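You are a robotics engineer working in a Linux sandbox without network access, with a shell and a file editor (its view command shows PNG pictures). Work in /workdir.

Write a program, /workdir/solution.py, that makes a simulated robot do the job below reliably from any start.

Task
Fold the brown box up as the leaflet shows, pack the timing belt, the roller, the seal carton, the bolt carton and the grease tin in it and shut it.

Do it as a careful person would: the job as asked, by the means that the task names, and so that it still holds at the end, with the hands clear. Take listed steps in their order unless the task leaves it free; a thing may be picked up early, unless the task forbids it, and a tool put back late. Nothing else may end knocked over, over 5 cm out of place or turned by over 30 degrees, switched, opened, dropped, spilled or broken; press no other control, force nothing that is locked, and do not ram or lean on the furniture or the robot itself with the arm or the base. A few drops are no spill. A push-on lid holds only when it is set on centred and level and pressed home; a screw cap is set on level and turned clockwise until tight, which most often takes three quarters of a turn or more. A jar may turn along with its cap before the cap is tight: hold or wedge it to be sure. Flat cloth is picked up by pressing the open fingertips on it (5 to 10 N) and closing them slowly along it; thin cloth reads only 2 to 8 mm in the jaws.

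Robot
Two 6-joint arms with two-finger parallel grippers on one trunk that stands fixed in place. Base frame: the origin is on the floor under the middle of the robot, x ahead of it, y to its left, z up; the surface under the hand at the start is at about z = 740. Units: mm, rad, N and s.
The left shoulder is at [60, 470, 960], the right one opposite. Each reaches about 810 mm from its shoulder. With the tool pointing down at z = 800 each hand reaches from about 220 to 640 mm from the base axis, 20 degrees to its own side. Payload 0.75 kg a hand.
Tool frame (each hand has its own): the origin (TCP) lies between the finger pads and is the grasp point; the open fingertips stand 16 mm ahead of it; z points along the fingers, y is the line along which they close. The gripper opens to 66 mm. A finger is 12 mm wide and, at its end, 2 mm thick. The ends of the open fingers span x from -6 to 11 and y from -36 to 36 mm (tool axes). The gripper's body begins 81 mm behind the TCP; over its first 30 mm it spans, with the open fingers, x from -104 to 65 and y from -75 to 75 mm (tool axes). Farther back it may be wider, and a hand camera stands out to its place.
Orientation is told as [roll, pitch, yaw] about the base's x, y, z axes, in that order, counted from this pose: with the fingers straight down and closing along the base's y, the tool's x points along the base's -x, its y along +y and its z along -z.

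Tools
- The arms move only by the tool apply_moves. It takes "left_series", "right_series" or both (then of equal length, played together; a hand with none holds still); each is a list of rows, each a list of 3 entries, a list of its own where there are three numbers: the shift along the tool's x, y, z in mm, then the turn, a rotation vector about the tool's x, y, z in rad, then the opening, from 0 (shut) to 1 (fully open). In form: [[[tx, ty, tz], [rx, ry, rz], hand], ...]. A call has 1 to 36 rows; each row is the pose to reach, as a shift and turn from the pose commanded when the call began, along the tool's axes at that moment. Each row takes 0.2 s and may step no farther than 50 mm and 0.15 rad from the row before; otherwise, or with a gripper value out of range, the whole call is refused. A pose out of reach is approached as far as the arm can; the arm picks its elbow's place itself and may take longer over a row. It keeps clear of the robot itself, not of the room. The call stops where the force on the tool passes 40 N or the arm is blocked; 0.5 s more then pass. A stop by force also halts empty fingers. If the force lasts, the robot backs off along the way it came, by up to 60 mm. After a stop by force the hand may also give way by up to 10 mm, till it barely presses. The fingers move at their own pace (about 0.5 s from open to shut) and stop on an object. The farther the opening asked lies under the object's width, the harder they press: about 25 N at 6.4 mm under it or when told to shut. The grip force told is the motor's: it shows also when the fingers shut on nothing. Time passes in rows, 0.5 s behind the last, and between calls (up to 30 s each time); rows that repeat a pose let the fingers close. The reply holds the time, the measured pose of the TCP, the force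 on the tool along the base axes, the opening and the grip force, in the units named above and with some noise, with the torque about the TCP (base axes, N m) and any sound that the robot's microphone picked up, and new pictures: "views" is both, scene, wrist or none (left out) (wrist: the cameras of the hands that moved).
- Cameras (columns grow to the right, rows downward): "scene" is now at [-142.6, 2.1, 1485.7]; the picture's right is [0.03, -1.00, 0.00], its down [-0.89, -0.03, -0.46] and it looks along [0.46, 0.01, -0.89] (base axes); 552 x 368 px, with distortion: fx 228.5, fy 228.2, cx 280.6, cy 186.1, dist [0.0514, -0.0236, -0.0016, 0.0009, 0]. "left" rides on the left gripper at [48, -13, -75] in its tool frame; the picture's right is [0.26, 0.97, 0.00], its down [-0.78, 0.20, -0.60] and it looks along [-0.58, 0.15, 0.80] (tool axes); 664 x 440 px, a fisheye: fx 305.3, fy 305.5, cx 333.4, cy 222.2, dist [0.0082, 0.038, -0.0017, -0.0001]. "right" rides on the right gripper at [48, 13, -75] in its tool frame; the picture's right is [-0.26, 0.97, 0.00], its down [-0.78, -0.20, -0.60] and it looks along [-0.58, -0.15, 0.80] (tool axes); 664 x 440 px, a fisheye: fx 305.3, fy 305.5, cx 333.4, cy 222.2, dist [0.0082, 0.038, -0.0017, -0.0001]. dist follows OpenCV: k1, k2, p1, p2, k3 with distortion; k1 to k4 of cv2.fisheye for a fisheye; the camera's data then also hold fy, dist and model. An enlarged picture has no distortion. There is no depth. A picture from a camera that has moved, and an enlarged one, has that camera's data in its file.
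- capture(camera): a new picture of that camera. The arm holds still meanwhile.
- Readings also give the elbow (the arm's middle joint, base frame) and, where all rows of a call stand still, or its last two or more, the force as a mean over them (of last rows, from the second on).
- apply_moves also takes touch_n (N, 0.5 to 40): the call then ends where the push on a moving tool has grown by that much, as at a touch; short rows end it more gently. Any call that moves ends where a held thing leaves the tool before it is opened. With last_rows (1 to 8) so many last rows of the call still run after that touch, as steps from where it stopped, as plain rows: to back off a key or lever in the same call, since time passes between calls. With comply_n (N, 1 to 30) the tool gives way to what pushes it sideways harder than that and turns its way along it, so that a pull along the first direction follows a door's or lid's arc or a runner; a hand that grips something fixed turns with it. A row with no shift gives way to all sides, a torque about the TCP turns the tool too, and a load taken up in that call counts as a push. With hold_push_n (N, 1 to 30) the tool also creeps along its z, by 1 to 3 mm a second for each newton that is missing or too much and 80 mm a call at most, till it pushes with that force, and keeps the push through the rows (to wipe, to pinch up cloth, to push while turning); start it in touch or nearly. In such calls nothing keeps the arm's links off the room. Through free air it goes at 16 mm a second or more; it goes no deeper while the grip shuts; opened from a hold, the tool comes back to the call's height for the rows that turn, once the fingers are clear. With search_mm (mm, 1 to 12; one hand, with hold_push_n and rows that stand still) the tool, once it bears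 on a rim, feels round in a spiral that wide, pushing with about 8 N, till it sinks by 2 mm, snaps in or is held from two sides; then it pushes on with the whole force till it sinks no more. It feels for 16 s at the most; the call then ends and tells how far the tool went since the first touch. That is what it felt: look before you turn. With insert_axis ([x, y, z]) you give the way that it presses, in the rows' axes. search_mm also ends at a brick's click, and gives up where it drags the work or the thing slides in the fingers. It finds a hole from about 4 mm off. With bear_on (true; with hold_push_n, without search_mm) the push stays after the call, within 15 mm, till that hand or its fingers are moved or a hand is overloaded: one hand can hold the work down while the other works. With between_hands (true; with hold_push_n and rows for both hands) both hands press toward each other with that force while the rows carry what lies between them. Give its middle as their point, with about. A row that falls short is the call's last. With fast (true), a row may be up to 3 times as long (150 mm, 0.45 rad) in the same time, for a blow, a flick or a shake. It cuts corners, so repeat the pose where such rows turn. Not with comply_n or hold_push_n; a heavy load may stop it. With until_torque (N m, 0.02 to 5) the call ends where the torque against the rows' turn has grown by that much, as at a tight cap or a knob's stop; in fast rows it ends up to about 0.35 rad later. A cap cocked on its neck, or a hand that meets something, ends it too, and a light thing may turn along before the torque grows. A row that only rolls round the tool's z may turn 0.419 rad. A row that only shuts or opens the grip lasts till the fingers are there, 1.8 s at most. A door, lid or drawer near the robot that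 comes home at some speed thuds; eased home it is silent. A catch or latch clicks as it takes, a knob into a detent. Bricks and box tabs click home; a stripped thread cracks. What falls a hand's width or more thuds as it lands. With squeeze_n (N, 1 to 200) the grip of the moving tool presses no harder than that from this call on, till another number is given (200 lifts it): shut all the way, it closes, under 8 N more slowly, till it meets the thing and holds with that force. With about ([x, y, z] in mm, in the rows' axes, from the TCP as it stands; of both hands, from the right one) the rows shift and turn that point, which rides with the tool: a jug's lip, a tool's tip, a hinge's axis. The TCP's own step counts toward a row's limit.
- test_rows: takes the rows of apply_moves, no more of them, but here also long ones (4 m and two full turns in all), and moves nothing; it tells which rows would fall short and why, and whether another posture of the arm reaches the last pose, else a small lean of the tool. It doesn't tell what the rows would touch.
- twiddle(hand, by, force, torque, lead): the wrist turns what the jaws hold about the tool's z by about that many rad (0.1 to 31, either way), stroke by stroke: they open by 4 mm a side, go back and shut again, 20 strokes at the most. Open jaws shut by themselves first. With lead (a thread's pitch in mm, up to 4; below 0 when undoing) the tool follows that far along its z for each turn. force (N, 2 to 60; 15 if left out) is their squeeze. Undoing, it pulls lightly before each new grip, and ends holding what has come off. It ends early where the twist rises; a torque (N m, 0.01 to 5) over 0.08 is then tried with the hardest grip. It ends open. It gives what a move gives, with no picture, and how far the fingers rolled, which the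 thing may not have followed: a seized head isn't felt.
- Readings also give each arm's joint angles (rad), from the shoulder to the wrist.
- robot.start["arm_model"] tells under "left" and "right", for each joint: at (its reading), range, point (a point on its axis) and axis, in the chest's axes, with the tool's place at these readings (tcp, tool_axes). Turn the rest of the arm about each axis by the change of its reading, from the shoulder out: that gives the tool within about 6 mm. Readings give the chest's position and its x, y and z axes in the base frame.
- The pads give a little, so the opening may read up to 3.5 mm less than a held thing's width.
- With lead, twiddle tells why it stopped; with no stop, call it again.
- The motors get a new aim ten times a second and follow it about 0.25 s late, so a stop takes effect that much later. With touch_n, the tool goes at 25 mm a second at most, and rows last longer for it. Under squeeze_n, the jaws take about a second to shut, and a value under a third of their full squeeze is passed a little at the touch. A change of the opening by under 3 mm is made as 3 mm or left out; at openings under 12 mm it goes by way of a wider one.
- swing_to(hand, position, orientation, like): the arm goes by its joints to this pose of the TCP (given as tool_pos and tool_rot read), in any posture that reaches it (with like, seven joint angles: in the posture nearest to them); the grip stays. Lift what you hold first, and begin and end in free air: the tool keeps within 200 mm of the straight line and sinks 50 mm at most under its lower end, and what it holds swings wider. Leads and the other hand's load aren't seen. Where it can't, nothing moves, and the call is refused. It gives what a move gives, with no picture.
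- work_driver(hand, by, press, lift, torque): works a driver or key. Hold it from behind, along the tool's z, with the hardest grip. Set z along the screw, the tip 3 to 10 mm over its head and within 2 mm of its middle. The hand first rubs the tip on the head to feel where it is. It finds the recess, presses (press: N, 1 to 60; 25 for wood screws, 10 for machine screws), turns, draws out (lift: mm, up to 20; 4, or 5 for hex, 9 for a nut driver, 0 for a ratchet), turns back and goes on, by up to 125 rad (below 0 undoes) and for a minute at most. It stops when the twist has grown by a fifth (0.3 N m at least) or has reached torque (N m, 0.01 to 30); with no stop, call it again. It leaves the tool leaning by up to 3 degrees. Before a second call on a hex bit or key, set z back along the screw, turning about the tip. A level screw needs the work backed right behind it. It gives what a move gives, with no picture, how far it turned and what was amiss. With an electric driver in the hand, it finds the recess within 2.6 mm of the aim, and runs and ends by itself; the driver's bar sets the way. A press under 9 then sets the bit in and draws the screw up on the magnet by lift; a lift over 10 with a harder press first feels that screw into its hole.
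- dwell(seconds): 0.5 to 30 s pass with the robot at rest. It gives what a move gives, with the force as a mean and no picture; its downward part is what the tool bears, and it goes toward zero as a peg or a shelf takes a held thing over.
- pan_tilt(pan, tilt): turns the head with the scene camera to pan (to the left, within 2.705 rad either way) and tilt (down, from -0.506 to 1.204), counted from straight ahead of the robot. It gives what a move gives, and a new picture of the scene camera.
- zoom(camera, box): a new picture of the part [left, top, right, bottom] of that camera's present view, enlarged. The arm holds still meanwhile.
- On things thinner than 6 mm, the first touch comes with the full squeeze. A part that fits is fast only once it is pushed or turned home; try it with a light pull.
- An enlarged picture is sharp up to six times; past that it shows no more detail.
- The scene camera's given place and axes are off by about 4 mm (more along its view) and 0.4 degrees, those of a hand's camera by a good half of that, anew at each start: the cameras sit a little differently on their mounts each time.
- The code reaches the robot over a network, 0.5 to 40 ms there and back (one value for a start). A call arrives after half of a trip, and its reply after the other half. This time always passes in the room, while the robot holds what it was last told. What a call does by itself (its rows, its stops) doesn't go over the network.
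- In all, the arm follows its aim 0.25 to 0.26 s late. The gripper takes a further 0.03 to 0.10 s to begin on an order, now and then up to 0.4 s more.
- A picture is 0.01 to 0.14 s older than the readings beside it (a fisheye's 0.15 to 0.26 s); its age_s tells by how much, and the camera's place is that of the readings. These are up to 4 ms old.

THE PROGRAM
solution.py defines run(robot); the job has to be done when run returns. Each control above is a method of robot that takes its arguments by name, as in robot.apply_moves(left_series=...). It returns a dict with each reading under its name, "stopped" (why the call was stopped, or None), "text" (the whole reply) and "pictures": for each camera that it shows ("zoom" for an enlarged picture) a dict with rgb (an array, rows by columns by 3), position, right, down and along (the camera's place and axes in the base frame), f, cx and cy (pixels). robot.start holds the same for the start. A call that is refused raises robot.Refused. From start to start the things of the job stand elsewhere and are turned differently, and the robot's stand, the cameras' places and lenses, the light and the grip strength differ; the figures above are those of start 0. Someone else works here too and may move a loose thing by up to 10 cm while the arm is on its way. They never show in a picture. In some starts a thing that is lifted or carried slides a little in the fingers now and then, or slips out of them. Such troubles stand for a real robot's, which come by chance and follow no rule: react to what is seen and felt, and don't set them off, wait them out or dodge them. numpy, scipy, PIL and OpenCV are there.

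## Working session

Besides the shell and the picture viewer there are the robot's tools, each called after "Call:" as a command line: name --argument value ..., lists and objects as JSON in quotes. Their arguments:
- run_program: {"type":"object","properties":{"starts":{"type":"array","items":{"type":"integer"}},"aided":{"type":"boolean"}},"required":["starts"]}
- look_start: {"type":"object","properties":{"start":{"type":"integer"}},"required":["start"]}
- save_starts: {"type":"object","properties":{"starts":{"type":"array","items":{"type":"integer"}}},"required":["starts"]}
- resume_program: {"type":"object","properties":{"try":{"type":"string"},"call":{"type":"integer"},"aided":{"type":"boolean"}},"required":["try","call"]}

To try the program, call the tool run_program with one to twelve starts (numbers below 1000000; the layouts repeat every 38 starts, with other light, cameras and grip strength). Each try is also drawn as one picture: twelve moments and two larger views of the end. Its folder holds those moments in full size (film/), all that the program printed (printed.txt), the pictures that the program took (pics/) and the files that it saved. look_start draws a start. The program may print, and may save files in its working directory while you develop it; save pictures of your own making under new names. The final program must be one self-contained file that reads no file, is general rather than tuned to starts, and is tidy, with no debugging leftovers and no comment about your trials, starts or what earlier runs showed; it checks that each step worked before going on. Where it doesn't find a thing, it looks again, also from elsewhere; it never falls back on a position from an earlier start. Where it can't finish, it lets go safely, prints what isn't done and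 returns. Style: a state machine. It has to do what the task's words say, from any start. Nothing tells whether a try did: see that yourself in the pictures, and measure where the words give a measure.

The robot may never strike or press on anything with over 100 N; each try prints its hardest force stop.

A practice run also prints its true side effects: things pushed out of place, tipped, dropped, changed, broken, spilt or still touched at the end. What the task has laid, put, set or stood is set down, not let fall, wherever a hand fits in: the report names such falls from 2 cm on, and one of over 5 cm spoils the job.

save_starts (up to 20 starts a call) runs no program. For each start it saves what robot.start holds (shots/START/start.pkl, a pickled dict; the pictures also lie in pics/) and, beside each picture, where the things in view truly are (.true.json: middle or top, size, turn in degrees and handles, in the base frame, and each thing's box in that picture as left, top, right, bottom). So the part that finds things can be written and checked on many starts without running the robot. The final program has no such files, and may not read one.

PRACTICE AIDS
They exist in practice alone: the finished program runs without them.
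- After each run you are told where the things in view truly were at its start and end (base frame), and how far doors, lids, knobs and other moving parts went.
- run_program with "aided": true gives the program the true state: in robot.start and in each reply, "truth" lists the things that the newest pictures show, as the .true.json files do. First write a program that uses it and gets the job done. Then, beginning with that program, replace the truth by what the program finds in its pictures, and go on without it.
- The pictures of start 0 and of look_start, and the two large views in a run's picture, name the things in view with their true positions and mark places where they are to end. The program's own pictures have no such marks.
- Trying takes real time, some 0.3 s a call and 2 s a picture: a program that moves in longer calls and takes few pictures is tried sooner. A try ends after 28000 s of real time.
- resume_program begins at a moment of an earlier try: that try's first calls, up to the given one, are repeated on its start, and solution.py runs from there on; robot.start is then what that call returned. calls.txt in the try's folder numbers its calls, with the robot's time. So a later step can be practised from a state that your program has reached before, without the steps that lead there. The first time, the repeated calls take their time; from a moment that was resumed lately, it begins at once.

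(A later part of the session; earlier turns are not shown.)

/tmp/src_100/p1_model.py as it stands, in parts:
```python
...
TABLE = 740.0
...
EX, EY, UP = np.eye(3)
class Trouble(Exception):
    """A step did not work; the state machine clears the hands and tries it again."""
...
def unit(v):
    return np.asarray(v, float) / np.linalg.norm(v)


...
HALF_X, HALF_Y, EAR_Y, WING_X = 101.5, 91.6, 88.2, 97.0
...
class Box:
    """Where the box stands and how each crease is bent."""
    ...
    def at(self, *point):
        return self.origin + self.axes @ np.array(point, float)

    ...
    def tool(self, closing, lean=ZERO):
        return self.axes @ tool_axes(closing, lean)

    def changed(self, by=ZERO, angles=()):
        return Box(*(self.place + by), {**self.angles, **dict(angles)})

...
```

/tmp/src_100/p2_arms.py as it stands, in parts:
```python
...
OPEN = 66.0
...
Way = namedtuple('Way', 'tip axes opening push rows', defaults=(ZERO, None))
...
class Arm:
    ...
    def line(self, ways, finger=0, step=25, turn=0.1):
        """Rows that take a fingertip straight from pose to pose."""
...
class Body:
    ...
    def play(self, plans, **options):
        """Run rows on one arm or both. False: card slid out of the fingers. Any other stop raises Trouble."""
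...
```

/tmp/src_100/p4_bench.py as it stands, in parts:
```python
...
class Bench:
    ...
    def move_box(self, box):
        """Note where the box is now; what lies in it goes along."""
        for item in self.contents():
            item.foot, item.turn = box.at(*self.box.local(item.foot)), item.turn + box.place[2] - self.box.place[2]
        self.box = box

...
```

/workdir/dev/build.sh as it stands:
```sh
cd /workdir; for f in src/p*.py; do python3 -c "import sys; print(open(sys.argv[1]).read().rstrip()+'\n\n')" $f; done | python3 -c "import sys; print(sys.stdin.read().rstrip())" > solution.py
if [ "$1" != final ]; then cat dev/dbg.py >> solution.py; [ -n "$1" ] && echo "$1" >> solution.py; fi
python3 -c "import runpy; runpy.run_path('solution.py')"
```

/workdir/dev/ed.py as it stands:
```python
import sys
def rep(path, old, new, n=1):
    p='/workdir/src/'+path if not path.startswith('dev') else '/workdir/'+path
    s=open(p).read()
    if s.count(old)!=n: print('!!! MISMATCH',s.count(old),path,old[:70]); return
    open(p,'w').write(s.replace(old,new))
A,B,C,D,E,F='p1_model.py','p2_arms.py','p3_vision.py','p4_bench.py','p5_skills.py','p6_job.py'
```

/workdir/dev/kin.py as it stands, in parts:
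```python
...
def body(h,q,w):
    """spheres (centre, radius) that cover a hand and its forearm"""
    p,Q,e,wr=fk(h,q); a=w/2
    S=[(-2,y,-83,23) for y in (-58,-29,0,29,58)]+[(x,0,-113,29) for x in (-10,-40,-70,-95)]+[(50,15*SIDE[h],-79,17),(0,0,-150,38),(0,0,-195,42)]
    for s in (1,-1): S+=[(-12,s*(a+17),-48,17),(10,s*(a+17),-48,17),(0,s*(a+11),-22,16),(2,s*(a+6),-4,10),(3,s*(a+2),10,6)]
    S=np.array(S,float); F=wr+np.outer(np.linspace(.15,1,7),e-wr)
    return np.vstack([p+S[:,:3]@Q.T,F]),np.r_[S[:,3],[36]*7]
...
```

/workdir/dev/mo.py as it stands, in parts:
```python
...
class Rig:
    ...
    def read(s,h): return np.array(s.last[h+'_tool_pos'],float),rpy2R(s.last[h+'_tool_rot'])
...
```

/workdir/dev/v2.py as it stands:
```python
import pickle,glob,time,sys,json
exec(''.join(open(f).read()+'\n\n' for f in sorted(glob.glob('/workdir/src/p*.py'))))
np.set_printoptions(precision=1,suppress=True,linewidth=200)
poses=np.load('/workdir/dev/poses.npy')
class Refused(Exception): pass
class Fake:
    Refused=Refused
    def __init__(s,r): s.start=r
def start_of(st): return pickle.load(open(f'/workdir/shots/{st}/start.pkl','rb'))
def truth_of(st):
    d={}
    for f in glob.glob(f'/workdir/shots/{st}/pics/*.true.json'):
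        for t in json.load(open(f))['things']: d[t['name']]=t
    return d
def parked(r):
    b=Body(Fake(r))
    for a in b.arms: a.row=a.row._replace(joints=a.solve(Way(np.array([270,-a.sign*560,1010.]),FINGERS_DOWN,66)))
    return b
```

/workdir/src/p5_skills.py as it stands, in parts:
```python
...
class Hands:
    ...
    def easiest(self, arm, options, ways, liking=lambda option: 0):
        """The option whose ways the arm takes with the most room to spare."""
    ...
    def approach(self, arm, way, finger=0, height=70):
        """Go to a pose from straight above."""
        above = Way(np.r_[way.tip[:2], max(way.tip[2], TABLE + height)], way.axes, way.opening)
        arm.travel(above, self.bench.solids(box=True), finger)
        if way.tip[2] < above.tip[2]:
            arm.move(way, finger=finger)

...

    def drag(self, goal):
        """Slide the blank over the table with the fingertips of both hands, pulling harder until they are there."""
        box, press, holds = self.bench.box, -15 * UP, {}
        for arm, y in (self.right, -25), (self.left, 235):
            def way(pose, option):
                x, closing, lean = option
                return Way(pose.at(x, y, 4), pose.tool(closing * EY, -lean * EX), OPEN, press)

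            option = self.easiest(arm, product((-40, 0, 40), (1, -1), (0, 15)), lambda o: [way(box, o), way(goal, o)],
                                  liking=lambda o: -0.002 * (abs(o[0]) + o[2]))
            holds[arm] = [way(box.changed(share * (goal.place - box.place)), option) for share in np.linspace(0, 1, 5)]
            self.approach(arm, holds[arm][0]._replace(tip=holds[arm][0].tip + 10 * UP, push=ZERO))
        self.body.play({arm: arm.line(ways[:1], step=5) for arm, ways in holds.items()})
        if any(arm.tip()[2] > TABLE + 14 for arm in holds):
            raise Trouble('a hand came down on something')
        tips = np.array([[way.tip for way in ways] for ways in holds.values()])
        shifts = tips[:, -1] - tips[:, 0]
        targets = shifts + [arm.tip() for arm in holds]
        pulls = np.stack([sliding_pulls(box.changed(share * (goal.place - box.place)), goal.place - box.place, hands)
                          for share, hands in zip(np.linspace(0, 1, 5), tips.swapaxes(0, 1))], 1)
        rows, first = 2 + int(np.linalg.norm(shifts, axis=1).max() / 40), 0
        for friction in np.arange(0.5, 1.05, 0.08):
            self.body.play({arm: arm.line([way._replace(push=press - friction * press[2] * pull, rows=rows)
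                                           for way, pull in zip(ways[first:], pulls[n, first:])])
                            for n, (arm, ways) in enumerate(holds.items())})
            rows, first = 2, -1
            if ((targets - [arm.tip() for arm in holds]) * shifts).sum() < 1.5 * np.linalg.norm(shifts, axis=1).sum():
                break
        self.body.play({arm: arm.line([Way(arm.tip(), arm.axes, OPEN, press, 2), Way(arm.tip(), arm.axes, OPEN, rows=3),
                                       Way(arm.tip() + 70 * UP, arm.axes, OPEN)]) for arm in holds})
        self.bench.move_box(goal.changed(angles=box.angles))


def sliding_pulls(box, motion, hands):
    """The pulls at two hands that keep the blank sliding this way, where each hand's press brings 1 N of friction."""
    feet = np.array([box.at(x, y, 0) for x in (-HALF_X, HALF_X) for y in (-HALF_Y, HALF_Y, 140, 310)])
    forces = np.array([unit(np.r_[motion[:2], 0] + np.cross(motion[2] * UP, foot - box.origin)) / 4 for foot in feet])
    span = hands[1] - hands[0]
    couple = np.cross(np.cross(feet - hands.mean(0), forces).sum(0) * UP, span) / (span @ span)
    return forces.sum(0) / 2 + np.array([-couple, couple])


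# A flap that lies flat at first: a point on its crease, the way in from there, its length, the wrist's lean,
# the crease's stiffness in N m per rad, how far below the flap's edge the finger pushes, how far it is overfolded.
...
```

```bash
cd /workdir && for s in 8 13 9; do echo "## $s"; grep -E "look.* s q|drag" runs/114_start$s/printed.txt | sed -n 4,26p | grep look | cut -c1-90; done; sed -n '/^5[89] \|^6[0-6] /p' runs/114_start8/moves.txt | cut -c1-260
```

```text
## 8
  look3[68] s q=0.99 at [415.1 -55.1   8.3] err [-4.1 -2.1  0.3]
  look4[78] s q=0.99 at [409.1 -58.    6. ] err [-3.9 -2.   0.3]
  look5[88] s q=0.99 at [406.4 -58.7   5.1] err [-4.2 -2.1  0.3]
  look6[98] s q=0.99 at [403.6 -59.2   4.3] err [-4.2 -2.2  0.3]
  look7[108] s q=0.99 at [402.5 -59.5   3.9] err [-4.1 -2.1  0.3]
  look8[118] s q=0.99 at [401.2 -59.6   3.5] err [-4.2 -2.2  0.3]
  look9[128] s q=0.99 at [398.7 -59.7   2.9] err [-4.1 -2.1  0.3]
  look10[138] s q=0.99 at [397.4 -59.8   2.6] err [-4.2 -2.   0.4]
  look11[148] s q=0.99 at [396.9 -59.9   2.4] err [-4.3 -2.1  0.2]
  look12[158] s q=0.99 at [394.9 -60.    2. ] err [-4.3 -2.2  0.2]
  look13[168] s q=0.99 at [394.6 -60.    1.9] err [-4.  -2.2  0.2]
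## 13
  look3[75] s q=0.99 at [446.8 -29.8  11.9] err [4.6 5.2 0.6]
  look4[85] s q=0.99 at [407.3 -55.3   4.7] err [4.7 5.1 0.6]
  look5[95] s q=0.99 at [400.5 -57.    3. ] err [4.7 4.8 0.6]
  look6[105] s q=0.99 at [398.6 -57.4   2.5] err [4.8 5.  0.6]
  look7[115] s q=0.99 at [397.2 -57.6   2.2] err [4.8 4.8 0.7]
  look8[125] s q=1.00 at [395.5 -58.    1.8] err [4.7 4.8 0.7]
  look9[135] s q=0.99 at [394.2 -58.4   1.5] err [4.8 5.  0.6]
  look10[145] s q=0.99 at [392.6 -58.8   1.2] err [4.8 4.8 0.4]
  look11[155] s q=0.99 at [391.2 -59.1   1. ] err [4.8 4.5 0.7]
  look16[210] s q=0.99 at [386.6 -62.6  -0.7] err [4.8 4.6 0.5]
  look17[220] s q=0.99 at [403.4 -59.7  -0.4] err [4.8 4.9 0.5]
  look22[276] s q=0.99 at [407.7 -60.3   0.7] err [4.5 4.7 0.7]
  look23[286] s q=0.99 at [400.4 -59.3   0.5] err [4.2 4.7 0.5]
## 9
  look3[140] s q=0.99 at [417.6 -44.8  24.1] err [-6.4  0.2  0.3]
  look4[184] s q=0.99 at [417.  -44.3  24.1] err [-7.   0.7  0.3]
  look5[227] s q=0.99 at [417.  -44.3  24.1] err [-7.   0.7  0.3]
  look6[237] s q=0.99 at [418.3 -45.4  24. ] err [-5.7 -0.4  0.2]
  look7[254] s q=0.99 at [418.3 -45.4  24. ] err [-5.7 -0.4  0.2]
  look8[265] s q=0.99 at [418.3 -45.4  24. ] err [-5.7 -0.4  0.2]
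  look9[305] s q=0.99 at [418.3 -45.4  24. ] err [-5.7 -0.4  0.2]
  look10[315] s q=0.98 at [399.3 -53.5  12.4] err [-5.5 -0.1  0.1]
  look11[325] s q=0.98 at [389.9 -55.9   7.1] err [-5.5 -0.3 -0.1]
  look12[335] s q=0.98 at [387.5 -56.2   4.9] err [-5.5 -0.2 -0.2]
  look13[345] s q=0.98 at [386.8 -56.5   3.5] err [-5.8 -0.3  0.1]
  look14[355] s q=0.98 at [386.4 -56.9   2.3] err [-5.6 -0.1 -0.1]
  look19[410] s q=0.99 at [380.4 -64.   -0.6] err [-5.4 -0.2  0. ]
  look20[420] s q=0.98 at [405.4 -58.4  -0.7] err [-5.8 -0.2 -0. ]
  look25[474] s q=0.98 at [408.9 -59.   -0.1] err [-5.5 -0.2  0.1]
  look26[484] s q=0.98 at [401.8 -59.3   0.3] err [-5.8 -0.3 -0.1]
59 travel:508 approach:1115 drag:1182 | r* at [444. -56.  70.] err [-1.5  3.9  1. ] push [0. 0. 0.] F [-3. -3.  1.] w 65.9/66 g 0 # 
60 approach:1117 drag:1182 bring:1841 | r* at [444. -56.  14.] err [-2.4  3.6  1.4] push [0. 0. 0.] F [-0.  0.  2.] w 65.9/66 g 0 # 
61 travel:508 approach:1115 drag:1182 | l* at [352. 187.  70.] err [ 0.8 -1.3  1.1] push [0. 0. 0.] F [-2.  2. -0.] w 65.9/66 g 0 # 
62 approach:1117 drag:1182 bring:1841 | l* at [352. 187.  14.] err [ 1.6 -1.7  1.7] push [0. 0. 0.] F [ 1. -2.  2.] w 65.9/66 g 0 # 
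63 drag:1183 bring:1841 prepare:1849 | l* at [352. 187.   4.] err [-1.5  1.3 -0.7] push [  0.   0. -15.] F [-2.  3. 21.] w 65.0/66 g 0 | r* at [444. -56.   4.] err [-3.2  1.2  1.8] push [  0.   0. -15.] F [-7. -7. 22.] w 65.6/66 g 0 # 
64 drag:1193 bring:1841 prepare:1849 | l* at [385. 175.   4.] err [ 3.3  4.2 -0.2] push [  8.  -1. -15.] F [-8.  4. 14.] w 65.9/66 g 0 | r* at [385. -85.   4.] err [-4.5  4.4  2.5] push [-10.  -1. -15.] F [ 8.  3. 10.] w 65.9/66 g 0 # 
65 drag:1199 bring:1841 prepare:1849 | l* at [388. 179.  74.] err [ 0.7 -0.8 -0.1] push [0. 0. 0.] F [ 0. -1. -2.] w 65.9/66 g 0 | r* at [381. -81.  76.] err [ 0.7  0.  -0.6] push [0. 0. 0.] F [-0.  0. -2.] w 65.9/66 g 0 # 
66 travel:508 park:1129 bring:1829 | l* at [280. 500. 280.] err [-0.4 -0.5  1.5] push [0. 0. 0.] F [3. 0. 1.] w 65.9/66 g 0 # 
```

```bash
cd /workdir && grep "drag:1183\|drag:1193" runs/114_start8/moves.txt | head -16 | cut -c1-260 | sed 's/bring:1841 prepare:1849//; s/w [0-9./]* g [0-9]*//g'; echo; grep "drag:1183\|drag:1193" runs/114_start9/moves.txt | head -10 | cut -c1-260 | sed 's/bring:1841 prepare:1849//; s/w [0-9./]* g [0-9]*//g'; echo;  grep "drag:1183\|drag:1193" runs/114_start13/moves.txt | head -8 | cut -c1-260 | sed 's/bring:1841 prepare:1849//; s/w [0-9./]* g [0-9]*//g'
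```

```text
63 drag:1183  | l* at [352. 187.   4.] err [-1.5  1.3 -0.7] push [  0.   0. -15.] F [-2.  3. 21.]  | r* at [444. -56.   4.] err [-3.2  1.2  1.8] push [  0.   0. -15.] F [-7. -7. 22.]  # 
64 drag:1193  | l* at [385. 175.   4.] err [ 3.3  4.2 -0.2] push [  8.  -1. -15.] F [-8.  4. 14.]  | r* at [385. -85.   4.] err [-4.5  4.4  2.5] push [-10.  -1. -15.] F [ 8.  3. 10.]  # 
73 drag:1183  | l* at [381. 177.   4.] err [-1.5  2.  -0.4] push [  0.   0. -15.] F [-3.  4. 19.]  | r* at [419. -80.   4.] err [-2.7  1.4  0.6] push [  0.   0. -15.] F [-2. -4. 21.]  # 
74 drag:1193  | l* at [385. 175.   4.] err [ 0.3  3.6 -0.3] push [  5.  -1. -15.] F [-8.  3. 16.]  | r* at [385. -85.   4.] err [-4.7  3.8  1.1] push [-11.  -1. -15.] F [ 7. -0. 12.]  # 
83 drag:1183  | l* at [385. 176.   4.] err [-2.1  2.1 -0.7] push [  0.   0. -15.] F [-4.  4. 20.]  | r* at [412. -83.   4.] err [-2.3  1.1  0.5] push [  0.   0. -15.] F [-2. -2. 20.]  # 
84 drag:1193  | l* at [385. 175.   4.] err [ 0.1  2.9 -0.3] push [  4.  -0. -15.] F [-8.  5. 17.]  | r* at [385. -85.   4.] err [-2.5  4.   1.2] push [-11.  -0. -15.] F [10.  0. 12.]  # 
93 drag:1183  | l* at [385. 175.   4.] err [-2.6  1.9 -0.6] push [  0.   0. -15.] F [-4.  4. 20.]  | r* at [409. -84.   4.] err [-2.8  0.9  0.5] push [  0.   0. -15.] F [-4. -5. 20.]  # 
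94 drag:1193  | l* at [385. 175.   4.] err [-0.9  2.3 -0.4] push [  4.  -0. -15.] F [-7.  3. 18.]  | r* at [385. -85.   4.] err [-5.7  3.6  1.3] push [-11.  -0. -15.] F [11.  2. 11.]  # 
103 drag:1183  | l* at [386. 175.   4.] err [-2.9  2.2 -0.6] push [  0.   0. -15.] F [-4.  4. 18.]  | r* at [405. -84.   4.] err [-3.   0.3  0.6] push [  0.   0. -15.] F [-3. -4. 22.]  # 
104 drag:1193  | l* at [385. 175.   4.] err [-1.2  2.8 -0.4] push [  4.  -0. -15.] F [-6.  3. 18.]  | r* at [385. -85.   4.] err [-4.4  3.3  1.2] push [-11.  -0. -15.] F [10.  2. 11.]  # 
113 drag:1183  | l* at [387. 175.   4.] err [-1.3  1.4 -0.8] push [  0.   0. -15.] F [-3.  3. 21.]  | r* at [404. -84.   4.] err [-2.5  0.4  0.6] push [  0.   0. -15.] F [-3. -4. 21.]  # 
114 drag:1193  | l* at [385. 175.   4.] err [-0.9  1.3 -0.1] push [  3.  -0. -15.] F [-5.  1. 16.]  | r* at [385. -85.   4.] err [-3.7  3.6  1.3] push [-11.  -0. -15.] F [12.  3. 12.]  # 
123 drag:1183  | l* at [387. 175.   4.] err [-0.9  2.  -0.6] push [  0.   0. -15.] F [-3.  4. 18.]  | r* at [403. -85.   4.] err [-2.4  0.5  0.8] push [  0.   0. -15.] F [-4. -6. 21.]  # 
124 drag:1193  | l* at [385. 175.   4.] err [ 0.5  1.9 -0.3] push [  3.  -0. -15.] F [-2. -1. 13.]  | r* at [385. -85.   4.] err [-4.2  3.3  1.3] push [-11.  -0. -15.] F [10.  2. 11.]  # 
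133 drag:1183  | l* at [387. 175.   4.] err [-1.8  1.7 -0.5] push [  0.   0. -15.] F [-3.  3. 18.]  | r* at [400. -85.   4.] err [-3.2  1.1  0.4] push [  0.   0. -15.] F [-3. -4. 20.]  # 
134 drag:1193  | l* at [385. 175.   4.] err [-0.1  1.4 -0.3] push [  3.  -0. -15.] F [-3. -0. 15.]  | r* at [385. -85.   4.] err [-5.8  3.5  1.1] push [-11.  -0. -15.] F [11.  1. 11.]  # 

310 drag:1183  | l* at [323. 169.   4.] err [-1.6  3.7 -2.5] push [  0.   0. -15.] F [-1.  2. 14.]  | r* at [428. -68.   4.] err [-1.9 -1.5  1.2] push [  0.   0. -15.] F [-6. -7. 22.]  # 
311 drag:1193  | l* at [385. 175.   4.] err [ 9.4 10.2 -2.8] push [ 11.  -1. -15.] F [-5.  0.  5.]  | r* at [385. -85.   4.] err [-3.6  2.5  1.6] push [ -8.  -1. -15.] F [ 8.  2. 10.]  # 
320 drag:1183  | l* at [349. 176.   4.] err [-2.4  2.7 -2.9] push [  0.   0. -15.] F [-4.  3. 19.]  | r* at [405. -78.   4.] err [-2.6 -0.4  0. ] push [  0.   0. -15.] F [-2. -4. 20.]  # 
321 drag:1193  | l* at [385. 175.   4.] err [ 9.8 10.1 -2.9] push [ 11.  -1. -15.] F [-6.  1.  5.]  | r* at [385. -85.   4.] err [-2.6  3.4  0.2] push [ -7.  -1. -15.] F [10.  5. 10.]  # 
330 drag:1183  | l* at [361. 177.   4.] err [-3.4  2.2 -2.8] push [  0.   0. -15.] F [-2.  3. 16.]  | r* at [393. -81.   4.] err [-2.1 -0.3 -0.2] push [  0.   0. -15.] F [-3. -4. 22.]  # 
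331 drag:1193  | l* at [385. 175.   4.] err [11.6 11.  -2.9] push [ 11.  -1. -15.] F [-6.  2.  5.]  | r* at [385. -85.   4.] err [-2.2  3.1  0.1] push [ -6.  -1. -15.] F [8. 5. 9.]  # 
340 drag:1183  | l* at [368. 178.   4.] err [-3.6  2.6 -3. ] push [  0.   0. -15.] F [-3.  4. 20.]  | r* at [390. -81.   4.] err [-2.7 -0.3 -0.1] push [  0.   0. -15.] F [-3. -4. 20.]  # 
341 drag:1193  | l* at [385. 175.   4.] err [10.6 10.3 -3.1] push [ 11.  -1. -15.] F [-5.  2.  6.]  | r* at [385. -85.   4.] err [-2.7  3.   0.1] push [ -6.  -1. -15.] F [7. 5. 9.]  # 
350 drag:1183  | l* at [373. 178.   4.] err [-3.3  2.  -3. ] push [  0.   0. -15.] F [-3.  3. 19.]  | r* at [388. -81.   4.] err [-2.7  0.4 -0.1] push [  0.   0. -15.] F [-4. -5. 22.]  # 
351 drag:1193  | l* at [385. 175.   4.] err [ 9.8  9.  -2.8] push [ 11.  -2. -15.] F [-5.  2.  6.]  | r* at [385. -85.   4.] err [-2.8  2.8  0.1] push [ -6.  -2. -15.] F [ 8.  5. 10.]  # 

80 drag:1183  | l* at [398. 200.   4.] err [-2.8  0.8 -1.6] push [  0.   0. -15.] F [-2.  2. 16.]  | r* at [452. -54.   4.] err [-2.3  0.1  0.4] push [  0.   0. -15.] F [-2. -2. 21.]  # 
81 drag:1193  | l* at [385. 175.   4.] err [ 1.4  2.9 -1.6] push [ -0.  -4. -15.] F [-1.  6. 10.]  | r* at [385. -85.   4.] err [-3.1 -1.1  0. ] push [ -8.  -4. -15.] F [ 8.  4. 10.]  # 
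90 drag:1183  | l* at [388. 179.   4.] err [-3.5  1.  -2. ] push [  0.   0. -15.] F [-2.  3. 16.]  | r* at [409. -80.   4.] err [-2.7  0.9 -1.2] push [  0.   0. -15.] F [-1. -3. 22.]  # 
91 drag:1193  | l* at [385. 175.   4.] err [ 0.6  3.7 -1.7] push [  3.  -1. -15.] F [-5.  5. 14.]  | r* at [385. -85.   4.] err [-10.    4.8  -1.3] push [-11.  -1. -15.] F [10.  3. 10.]  # 
100 drag:1183  | l* at [388. 178.   4.] err [-2.9  1.6 -2. ] push [  0.   0. -15.] F [-2.  3. 20.]  | r* at [402. -82.   4.] err [-4.2 -1.7 -1.3] push [  0.   0. -15.] F [-5. -6. 21.]  # 
101 drag:1193  | l* at [385. 175.   4.] err [ 0.4  4.  -1.8] push [  1.  -1. -15.] F [-1.  2. 15.]  | r* at [385. -85.   4.] err [-7.8  3.2 -1.2] push [-11.  -1. -15.] F [10.  3.  9.]  # 
110 drag:1183  | l* at [388. 177.   4.] err [-3.7  0.2 -2. ] push [  0.   0. -15.] F [-2.  3. 16.]  | r* at [400. -82.   4.] err [-4.3 -0.3 -1.2] push [  0.   0. -15.] F [-1. -2. 21.]  # 
111 drag:1193  | l* at [385. 175.   4.] err [-0.5  2.3 -1.9] push [  0.  -1. -15.] F [ 0.  2. 17.]  | r* at [385. -85.   4.] err [-8.6  3.7 -1.5] push [-11.  -1. -15.] F [9. 2. 9.]  # 
```

```bash
cd /workdir && python3 - <<'EOF'
exec(open('/workdir/dev/ed.py').read())
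s = open('src/'+E).read()
a = s.index('    def drag(self, goal):'); b = s.index('# A flap that lies flat at first')
s = s[:a] + '''    def drag(self, goal):
        """Slide the blank over the table with the fingertips of both hands, pulling harder until they are there."""
        box, holds = self.bench.box, {}
        poses = [box.changed(share * (goal.place - box.place)) for share in np.linspace(0, 1, 5)]
        for arm, y in (self.right, -25), (self.left, 235):
            def way(pose, option):
                x, closing, lean = option
                return Way(pose.at(x, y, 4), pose.tool(closing * EY, -lean * EX), OPEN)

            option = self.easiest(arm, product((-40, 0, 40), (1, -1), (0, 15)), lambda o: [way(box, o), way(goal, o)],
                                  liking=lambda o: -0.002 * (abs(o[0]) + o[2]))
            holds[arm] = [way(pose, option) for pose in poses]
            self.approach(arm, holds[arm][0]._replace(tip=holds[arm][0].tip + 10 * UP))
        self.body.play({arm: arm.line([ways[0]._replace(push=-12 * UP)], step=5) for arm, ways in holds.items()})
        if any(arm.tip()[2] > TABLE + 14 for arm in holds):
            raise Trouble('a hand came down on something')
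        tips = np.array([[way.tip for way in ways] for ways in holds.values()])
        tips[:, :, 2] = [[arm.tip()[2]] for arm in holds]
        shifts = tips[:, -1] - tips[:, 0]
        targets = shifts + [arm.tip() for arm in holds]

        def pulls(presses):
            return np.stack([sliding_pulls(pose, goal.place - box.place, hands, presses)
                             for pose, hands in zip(poses, tips.swapaxes(0, 1))], 1)

        presses = min((np.array([press, 27 - press]) for press in range(7, 21)),
                      key=lambda presses: (np.linalg.norm(pulls(presses), axis=2).mean(1) / presses).max())
        rows, first = 2 + int(np.linalg.norm(shifts, axis=1).max() / 40), 0
        for friction in np.arange(0.45, 1.05, 0.08):
            pushes = friction * pulls(presses) - presses[:, None, None] * UP
            self.body.play({arm: arm.line([Way(tip, way.axes, OPEN, push, rows)
                                           for tip, way, push in zip(tips[n], ways, pushes[n])][first:])
                            for n, (arm, ways) in enumerate(holds.items())})
            rows, first = 2, -1
            if ((targets - [arm.tip() for arm in holds]) * shifts).sum() < 1.5 * np.linalg.norm(shifts, axis=1).sum():
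                break
        self.body.play({arm: arm.line([Way(arm.tip(), arm.axes, OPEN, -12 * UP, 2), Way(arm.tip(), arm.axes, OPEN, rows=3),
                                       Way(arm.tip() + 70 * UP, arm.axes, OPEN)]) for arm in holds})
        self.bench.move_box(goal.changed(angles=box.angles))


def sliding_pulls(box, motion, hands, presses):
    """The pulls at two hands that keep the blank sliding this way, for a coefficient of friction of 1."""
    feet = np.array([box.at(x, y, 0) for y in (-HALF_Y, HALF_Y, 140, 310) for x in (-HALF_X, HALF_X)])
    forces = np.array([unit(np.r_[motion[:2], 0] + np.cross(motion[2] * UP, foot - box.origin)) * load
                       for foot, load in zip(feet, np.repeat(presses / 4, 4))])
    span = hands[1] - hands[0]
    couple = np.cross(np.cross(feet - hands.mean(0), forces).sum(0) * UP, span) / (span @ span)
    along = span * (forces.sum(0) @ span) / (span @ span)
    return (forces.sum(0) - along) / 2 + np.array([-couple, couple]) + np.outer(presses / presses.sum(), along)


''' + s[b:]
open('src/'+E, 'w').write(s)
EOF
sh dev/build.sh "MAX_FAIL=9"; cat > /tmp/t2.py <<'EOF'
exec(open('/workdir/dev/h.py').read())
for m in ((-30, -5, -8), (-55, -29, -21), (-33, -15, -24), (-14, -6, -12), (0, 0, 8), (20, 0, 0), (0, 20, 0), (-8, 0, -4), (10, 60, -7)):
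    b = Box(415, -55, 0.1); mo = np.array(m) * (1, 1, 1 / 57.3); hands = np.array([b.at(0, -25, 4), b.at(0, 235, 4)])
    r = lambda p: np.linalg.norm(sliding_pulls(b, mo, hands, p), axis=1) / p
    best = min((np.array([p, 27 - p]) for p in range(7, 21)), key=lambda p: r(p).max())
    print(m, r(np.array([13.5, 13.5])).round(2).tolist(), best, r(best).round(2).tolist())
EOF
python3 /tmp/t2.py
```

```text
(-30, -5, -8) [1.5, 0.67] [20  7] [1.17, 0.91]
(-55, -29, -21) [1.41, 0.93] [19  8] [1.15, 1.19]
(-33, -15, -24) [1.09, 1.42] [10 17] [1.28, 1.24]
(-14, -6, -12) [1.02, 1.46] [10 17] [1.2, 1.28]
(0, 0, 8) [0.69, 1.57] [ 7 20] [1.0, 1.23]
(20, 0, 0) [0.94, 1.06] [ 8 19] [1.0, 1.0]
(0, 20, 0) [1.0, 1.0] [ 8 19] [1.0, 1.0]
(-8, 0, -4) [1.26, 1.27] [13 14] [1.29, 1.25]
(10, 60, -7) [0.88, 1.13] [ 7 20] [0.84, 1.06]
```

```bash
cd /workdir && python3 - <<'EOF'
exec(open('/workdir/dev/ed.py').read())
rep(E, """        presses = min((np.array([press, 27 - press]) for press in range(7, 21)),
                      key=lambda presses: (np.linalg.norm(pulls(presses), axis=2).mean(1) / presses).max())
""", """        def slip(presses):
            return (np.linalg.norm(pulls(presses), axis=2).mean(1) / presses).max() + 0.01 * presses.max()

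        presses = min((np.array([press, 27 - press]) for press in range(7, 21)), key=slip)
""")
EOF
cat src/p3_vision.py | sed -n '/^class Patch/,$p' | sed -n '/def item_score\|def find_item\|def colour_\|def look_for/,$p' | head -5; grep -n "^def \|^class \|    def " src/p3_vision.py src/p4_bench.py; sed -n '/^KINDS\|^Kind/,/^class Item/p' src/p1_model.py; sed -n '/^class Item/,$p' src/p1_model.py
```

```text
def find_item(view, name, low, high, screen):
    """The item of this name within a part of the table, or None. Pictures on the `screen` don't count."""
    kind, mark, shadow, found = KINDS[name], MARKS[name], view.flatten(screen), []
    wide = item_patch(view, np.subtract(low, 60), np.add(high, 60), 2, mark)
    area = (kind.size[0] - 2 * mark.inset) * (kind.size[1] - 2 * mark.inset)
src/p3_vision.py:10:def tints(colours):
src/p3_vision.py:17:def is_card(light, warm, red):
src/p3_vision.py:21:def is_table(light, warm, red):
src/p3_vision.py:25:def is_paper(light, warm, red):
src/p3_vision.py:29:def is_black(light, warm, red):
src/p3_vision.py:33:def is_green(light, warm, red):
src/p3_vision.py:37:def is_red(light, warm, red):
src/p3_vision.py:41:def is_yellow(light, warm, red):
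src/p3_vision.py:56:class View:
src/p3_vision.py:59:    def __init__(self, picture, errors, arms, arm=None):
src/p3_vision.py:74:    def correct(self, errors):
src/p3_vision.py:81:    def pixels(self, points):
src/p3_vision.py:92:    def flatten(self, points):
src/p3_vision.py:97:    def unhidden(self, shape, arms):
src/p3_vision.py:113:    def hide(self, corners):
src/p3_vision.py:118:    def sample(self, pixels):
src/p3_vision.py:124:    def shows(self, ground):
src/p3_vision.py:130:    def table_colour(self):
src/p3_vision.py:141:    def rim(self, box):
src/p3_vision.py:158:    def edges(self, box, reach):
src/p3_vision.py:180:def misfit(box, views, edges):
src/p3_vision.py:188:class Patch:
src/p3_vision.py:191:    def __init__(self, view, low, high, step, test):
src/p3_vision.py:200:    def vote(self):
src/p3_vision.py:203:    def cover(self, bodies):
src/p3_vision.py:210:    def score(self, bodies):
src/p3_vision.py:213:    def agreement(self, bodies):
src/p3_vision.py:220:    def blobs(self, smallest):
src/p3_vision.py:228:def box_patch(view, box, margin, step):
src/p3_vision.py:234:def search_box(view, box):
src/p3_vision.py:248:def fit_box(views, box, loose=(), bent=()):
src/p3_vision.py:252:    def score(trial):
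src/p3_vision.py:268:    def varied(x):
src/p3_vision.py:279:def fit_cameras(views, box):
src/p3_vision.py:284:    def apply(x):
src/p3_vision.py:302:def item_patch(view, low, high, step, mark):
src/p3_vision.py:313:def find_item(view, name, low, high, screen):
src/p3_vision.py:330:        def placed(x):
src/p3_vision.py:333:        def score(x):
src/p3_vision.py:347:def find_leaflet(view):
src/p4_bench.py:7:class Bench:
src/p4_bench.py:10:    def __init__(self, body):
src/p4_bench.py:17:    def solids(self, box=False):
src/p4_bench.py:24:    def zoom(self, points):
src/p4_bench.py:31:    def zoom_table(self, low, high):
src/p4_bench.py:34:    def zoom_box(self):
src/p4_bench.py:38:    def wrist(self, arm):
src/p4_bench.py:44:    def survey(self):
src/p4_bench.py:56:    def map_table(self):
src/p4_bench.py:74:    def spot(self, view, names=KINDS, low=WORK_LOW, high=WORK_HIGH):
src/p4_bench.py:84:    def find_items(self, names=KINDS):
src/p4_bench.py:97:    def wall_gap(self, item):
src/p4_bench.py:102:    def in_box(self, item):
src/p4_bench.py:105:    def contents(self):
src/p4_bench.py:110:    def look(self, *loose, arm=None):
src/p4_bench.py:126:    def move_box(self, box):
src/p4_bench.py:132:    def expect(self, **angles):
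Kind = namedtuple('Kind', 'size shape slot closing')
KINDS = {
    'timing belt': Kind((137, 43, 26), 'oval', (-52, 7), EX),
    'roller': Kind((50, 50, 27), 'round', (63, -29), EY),
    'seal carton': Kind((50, 50, 22), 'square', (4, 38), EY),
    'bolt carton': Kind((62, 36, 24), 'oblong', (3, -31), EX),
    'grease tin': Kind((44, 44, 24), 'round', (62, 38), EY),
}


class Item:
class Item:
    """A part to be packed: the middle of its underside and the yaw of its length."""

    def __init__(self, name, foot, turn=0.0):
        self.name, self.kind = name, KINDS[name]
        self.foot, self.turn = np.array(foot, float), turn

    def outline(self, inset=0):
        length, width = np.array(self.kind.size[:2]) - 2 * inset
        if self.kind.shape in ('square', 'oblong'):
            flat = np.array([(1, 1), (-1, 1), (-1, -1), (1, -1)]) * (length / 2, width / 2)
        else:
            flat = heading(np.arange(7.5, 360, 15)).T * width / 2
            flat[:, 0] += np.sign(flat[:, 0]) * (length - width) / 2
        return flat @ yaw(self.turn)[:2, :2].T + self.foot[:2]

    def corners(self, inset=0, bottom=0):
        return np.array([(x, y, self.foot[2] + z) for z in (bottom, self.kind.size[2]) for x, y in self.outline(inset)])

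    def solid(self):
        length, width, height = self.kind.size
        return block((-length / 2, -width / 2, 0), (length / 2, width / 2, height), yaw(self.turn), self.foot)

    def spheres(self):
        length, width, height = self.kind.size
        return np.array([np.r_[self.foot + yaw(self.turn) @ (x, y, height / 2), 15]
                         for x in np.linspace(12 - length / 2, length / 2 - 12, 2 + length // 60)
                         for y in (12 - width / 2, width / 2 - 12)])
```

```bash
cd /workdir && cat src/p4_bench.py; ls runs/114_start9/pics | head -40
```

```text
# ------------------------------------------------------------------------------------------- the bench

WORK_LOW, WORK_HIGH = np.array([215, -640]), np.array([840, 640])
TABLE_TOP = block((0, -1500, 600), (1500, 1500, TABLE))


class Bench:
    """What is known about the table and the things on it, and the ways of looking at them."""

    def __init__(self, body):
        self.body = body
        self.errors = {'scene': np.zeros(6), 'left': np.zeros(12), 'right': np.zeros(12)}
        self.overview = self.box = self.leaflet = self.floor_plan = None
        self.furniture = [*OWN_BODY, block((520, -1500, 600), (1500, 1500, 1100))]
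        self.items, self.bent, self.doubted = {}, set(), ZERO

    def solids(self, box=False):
        """The furniture and the items, and on request the table and the box."""
        solids = self.furniture + [item.solid() for item in self.items.values()]
        return Solids(solids + ([TABLE_TOP, *self.box.solids()] if box else []))

    # ---- pictures

    def zoom(self, points):
        """An enlarged view of these points from the head."""
        pixels, size = self.overview.pixels(np.array(points, float)), self.overview.free.shape[::-1]
        frame = np.r_[np.maximum(pixels.min(0) - 4, 0), np.minimum(pixels.max(0) + 4, size)]
        picture = self.body.robot.zoom(camera='scene', box=frame.astype(int).tolist())['pictures']['zoom']
        return View(picture, self.errors['scene'], self.body.arms)

    def zoom_table(self, low, high):
        return self.zoom(list(product((low[0], high[0]), (low[1], high[1]), (TABLE, TABLE + 30))))

    def zoom_box(self):
        corners = np.vstack(self.box.corners())
        return self.zoom([*corners, *(self.box.at(x, y, 0) for x in (-200, 200) for y in (-260, 430))])

    def wrist(self, arm):
        arm.wait(0.4, views='wrist')
        return View(self.body.last['pictures'][arm.name], self.errors[arm.name], self.body.arms, arm)

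    # ---- the room

    def survey(self):
        """Find the leaflet, the blank, the items and the free parts of the table."""
        picture = self.body.robot.pan_tilt(pan=0.0, tilt=0.95)['pictures']['scene']
        self.overview = View(picture, self.errors['scene'], self.body.arms)
        view = self.zoom_table((180, -450), (760, 450))
        self.box, agreement = fit_box([view], search_box(view, Box(400, -80, 0)))
        if agreement < 0.9:
            raise Trouble('the blank is not in view')
        self.leaflet = find_leaflet(view)
        self.find_items()
        self.map_table()

    def map_table(self):
        plan = Patch(self.overview, (200, -800), (900, 800), 4, is_table)
        things = plan.cover(self.box.corners() + [item.corners() for item in self.items.values()])
        plan.marked |= cv2.dilate(things, np.ones((7, 7))) > 0
        self.floor_plan, (foot, middle) = plan, self.leaflet
        x, y = plan.ground[:, 0, 0], plan.ground[0, :, 1]
        bare = plan.marked[(x > max(foot - 330, 280)) & (x < foot + 120)].mean(0)
        right = y[(y < -400) & (bare < 0.5)].max(initial=-800)
        left = y[(y > middle + 350) & (bare < 0.85)].min(initial=800)
        self.furniture = [
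            *OWN_BODY,
            block((0, -215, 0), (60, 215, 310), pitch(np.radians(26)), np.array([foot, middle, TABLE])),
            block((foot + 40, middle - 215, TABLE), (foot + 300, middle + 215, TABLE + 80)),
            block((foot + 260, -1500, 0), (1500, 1500, 2000)),
            block((0, -1500, 0), (1500, min(right - 90, -620), 970)),
            block((250, left, 0), (1500, 1500, TABLE + 35)),
            block((foot - 120, left + 100, 0), (1500, 1500, TABLE + 320))]

    def spot(self, view, names=KINDS, low=WORK_LOW, high=WORK_HIGH):
        """Note the items that a view shows; returns their names."""
        sheet = np.r_[self.leaflet, TABLE] + [(x, y, z) for x, z in ((0, 0), (135, 280)) for y in (-205, 205)]
        found = {name: find_item(view, name, low, high, sheet) for name in names}
        for name, item in found.items():
            if item:
                self.items[name] = item
                item.foot += self.in_box(item) * CARD * (view.place - item.foot) / (view.place[2] - TABLE)
        return [name for name in found if found[name]]

    def find_items(self, names=KINDS):
        """Look over the table from the head, part by part, until these items are found; returns the missing ones."""
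        missing = list(names)
        parts = [(WORK_LOW, (WORK_HIGH[0], -150)), ((WORK_LOW[0], 100), WORK_HIGH), ((200, -300), (700, 300))]
        if len(missing) == 1 and missing[0] in self.items:
            foot = self.items[missing[0]].foot[:2]
            parts.insert(0, (foot - 150, foot + 150))
        for low, high in parts:
            if missing:
                found = self.spot(self.zoom_table(low, high), missing)
                missing = [name for name in missing if name not in found]
        return missing

    def wall_gap(self, item):
        """How far an item keeps from the walls, inside the box."""
        flat = self.box.local(item.corners())[:, :2]
        return min((flat - (-100, -83.5)).min(), ((100, 90) - flat).min())

    def in_box(self, item):
        return self.wall_gap(item) > -6

    def contents(self):
        return [item for item in self.items.values() if self.in_box(item)]

    # ---- the box

    def look(self, *loose, arm=None):
        """Measure the box's place and creases from the head, and from a hand too if one is given."""
        views = [self.zoom_box()] + ([self.wrist(arm)] if arm else [])
        for view, item in product(views, self.contents()):
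            view.hide(item.corners(-3))
        box, agreement = fit_box(views, self.box, loose, self.bent)
        if agreement < 0.9:
            views[0] = self.zoom_table((180, -500), (760, 500))
            box, agreement = max((box, agreement), fit_box(views, search_box(views[0], self.box), loose, self.bent),
                                 fit_box(views, self.box, {*loose, *self.bent}), key=lambda fit: fit[1])
        if agreement < 0.8:
            raise Trouble('the box does not look as expected')
        self.move_box(box)
        self.bent.update(loose)
        return views[0]

    def move_box(self, box):
        """Note where the box is now; what lies in it goes along."""
        for item in self.contents():
            item.foot, item.turn = box.at(*self.box.local(item.foot)), item.turn + box.place[2] - self.box.place[2]
        self.box = box

    def expect(self, **angles):
        self.box = self.box.changed(angles={name.replace('_', ' '): angle for name, angle in angles.items()})


000_left.json
000_left.png
000_right.json
000_right.png
000_scene.json
000_scene.png
005_scene.json
005_scene.png
006_zoom.json
006_zoom.png
007_zoom.json
007_zoom.png
008_zoom.json
008_zoom.png
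009_zoom.json
009_zoom.png
011_zoom.json
011_zoom.png
014_right.json
014_right.png
016_right.json
016_right.png
019_right.json
019_right.png
021_right.json
021_right.png
024_right.json
024_right.png
026_right.json
026_right.png
029_right.json
029_right.png
032_right.json
032_right.png
034_right.json
034_right.png
037_right.json
037_right.png
041_left.json
041_left.png
```

```bash
cd /workdir && sed -n '1,55p;126,140p;186,227p;298,346p' src/p3_vision.py
```

```text
# ------------------------------------------------------------------------------------------- pictures

# Where the open fingers stand in the right hand's picture, in rad from its middle; the left one is mirrored.
OWN_FINGERS = ([(-0.35, -0.22), (-0.25, -0.11), (-0.36, 0.8), (-1.2, 0.8), (-1.2, 0.09), (-0.79, 0.08)],
               [(0.26, -0.38), (1.2, -0.35), (1.2, 0.8), (0.73, 0.8), (0.26, -0.22)])

Edges = namedtuple('Edges', 'panels flat normals pixels')


def tints(colours):
    """Lightness, and red over blue and red over green as shares of it. The table reads 1, 0, 0."""
    red, green, blue = np.moveaxis(colours, -1, 0)
    light = (red + green + blue) / 3 + 0.01
    return light, (red - blue) / light, (red - green) / light


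def is_card(light, warm, red):
    return (light > 0.4) & (warm > 0.22) & (warm < 0.95) & (red > 0.15 * warm) & (red < 0.7 * warm)


def is_table(light, warm, red):
    return (light > 0.55) & (light < 1.5) & (abs(warm) < 0.13) & (abs(red) < 0.1)


def is_paper(light, warm, red):
    return (light > 1.35) & (abs(warm) < 0.25) & (abs(red) < 0.12)


def is_black(light, warm, red):
    return (light < 0.5) & (abs(warm) * light < 0.08)


def is_green(light, warm, red):
    return (light > 0.3) & (red < -0.13) & (red < warm - 0.02)


def is_red(light, warm, red):
    return (light > 0.3) & (red > 0.5) & (red > 0.75 * warm)


def is_yellow(light, warm, red):
    return (light > 0.5) & (warm - 2 * red > 0.35) & (warm > 0.5) & (red > -0.15)


# The part of an item that is told by its colour: how far inside its outline, from which height up, the band round it.
Mark = namedtuple('Mark', 'test inset bottom label', defaults=(None,))
MARKS = {
    'timing belt': Mark(is_black, 0, 0, is_paper),
    'roller': Mark(is_green, 7.5, 26),
    'seal carton': Mark(is_red, 0, 0),
    'bolt carton': Mark(is_yellow, 0, 0),
    'grease tin': Mark(is_green, 0, 16),
}


        edge = self.flatten(np.array([PLATFORM_EDGE + 8, 0, PLATFORM_TOP]))[0]
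        reach = np.linalg.norm(ground[..., :2] - self.place[:2], axis=-1)
        return (ground[..., 0] > edge) & (reach < 2.2 * (self.place[2] - TABLE))

    def table_colour(self):
        ground = grid((230, -480), (800, 560), 6)
        colours, free = self.sample(self.pixels(ground))
        colours = colours[free & self.shows(ground) & (colours.sum(-1) > 150)]
        if len(colours) < 50:
            raise Trouble(f'the {self.name} camera sees too little of the table')
        warm = tints(colours)[1]
        return np.percentile(colours[warm < np.percentile(warm, 10) + 0.07], 45, axis=0)

    # ---- the box's outline



class Patch:
    """A piece of the table as one view shows it: +1 where a colour is, -1 where it is not, 0 where hidden."""

    def __init__(self, view, low, high, step, test):
        self.view, self.step, self.ground = view, step, grid(low, high, step)
        colours, free = view.sample(view.pixels(self.ground))
        tint = tints(colours)
        self.marked = test(*tint)
        self.known = free & view.shows(self.ground) & (self.marked | (tint[0] > 0.4))
        self.marked &= self.known
        self.votes = self.vote()

    def vote(self):
        return cv2.GaussianBlur(np.float32(2 * self.marked - 1) * self.known, (0, 0), 1.2) * self.step ** 2

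    def cover(self, bodies):
        cover = np.zeros(self.known.shape, np.uint8)
        for corners in bodies:
            cells = (self.view.flatten(corners) - self.ground[0, 0, :2])[:, ::-1] / self.step
            cv2.fillConvexPoly(cover, cv2.convexHull(np.int32(cells * 16)), 1, shift=4)
        return cover

    def score(self, bodies):
        return self.votes[self.cover(bodies) > 0].sum()

    def agreement(self, bodies):
        """The share of the bodies' outline and of the colour near it that is common to both, and the share in view."""
        cover = self.cover(bodies)
        near = cv2.dilate(cover, np.ones((1 + 2 * round(12 / self.step),) * 2, np.uint8)) > 0
        seen = (cover > 0) & self.known
        return (seen & self.marked).sum() / max(1, (seen | near & self.marked).sum()), seen.sum() / max(1, cover.sum())

    def blobs(self, smallest):
        """Masks of the coloured regions of at least this area, with their print and holes filled."""
        closed = cv2.morphologyEx(np.uint8(self.marked), cv2.MORPH_CLOSE, np.ones((1 + 2 * round(3 / self.step),) * 2))
        for contour in cv2.findContours(closed, cv2.RETR_EXTERNAL, cv2.CHAIN_APPROX_SIMPLE)[0]:
            if cv2.contourArea(cv2.convexHull(contour)) * self.step ** 2 > smallest:
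                yield cv2.fillConvexPoly(np.zeros_like(closed), cv2.convexHull(contour), 1) > 0


            raise Trouble(f'the {name} camera\'s pictures of the blank do not fit together')
    return box, errors


def item_patch(view, low, high, step, mark):
    """Where an item's colour is; a band's colour counts only between two parts of that."""
    patch = Patch(view, low, high, step, mark.test)
    if mark.label:
        reach = 42 / step
        far_off = cv2.distanceTransform(np.uint8(~patch.marked), cv2.DIST_L2, 5) > reach
        between = cv2.distanceTransform(np.uint8(~far_off), cv2.DIST_L2, 5) > reach
        patch.marked |= between & Patch(view, low, high, step, mark.label).marked
    return patch


def find_item(view, name, low, high, screen):
    """The item of this name within a part of the table, or None. Pictures on the `screen` don't count."""
    kind, mark, shadow, found = KINDS[name], MARKS[name], view.flatten(screen), []
    wide = item_patch(view, np.subtract(low, 60), np.add(high, 60), 2, mark)
    area = (kind.size[0] - 2 * mark.inset) * (kind.size[1] - 2 * mark.inset)
    for blob in wide.blobs(0.4 * area):
        middle = wide.ground[blob].mean(0)
        if blob.sum() * 4 > 4 * area or outside(shadow[hull(shadow)], middle[:2]) < 0:
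            continue
        foot = middle + (view.place - middle) * (mark.bottom + kind.size[2]) / 2 / (view.place[2] - TABLE)
        patch = item_patch(view, middle[:2] - 0.9 * kind.size[0] - 10, middle[:2] + 0.9 * kind.size[0] + 10, 1, mark)
        shape = max(patch.blobs(0), key=np.sum, default=None)
        if shape is None or (shape & patch.marked).sum() < 0.55 * (shape & patch.known).sum():
            continue
        patch.marked, patch.known = shape, patch.known | shape
        patch.votes = patch.vote()

        def placed(x):
            return Item(name, (x[0], x[1], TABLE), x[2])

        def score(x):
            return patch.score([placed(x).corners(mark.inset, mark.bottom)])

        turning = kind.shape != 'round'
        start = max((np.r_[foot[:2], turn] for turn in np.radians(np.arange(0, 180 if turning else 1, 6))), key=score)
        item = placed(climb(score, start, (2, 2, 0.04 * turning)))
        common, in_view = patch.agreement([item.corners(mark.inset, mark.bottom)])
        top = grid(item.foot - 15, item.foot + 15, 2) + kind.size[2] * UP
        labelled = not mark.label or mark.label(*tints(view.sample(view.pixels(top))[0])).mean() > 0.3
        if common > 0.72 and in_view > 0.6 and labelled and np.all((item.foot[:2] > low) & (item.foot[:2] < high)):
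            found.append((common, item))
    return max(found, key=lambda entry: entry[0])[1] if found else None
```

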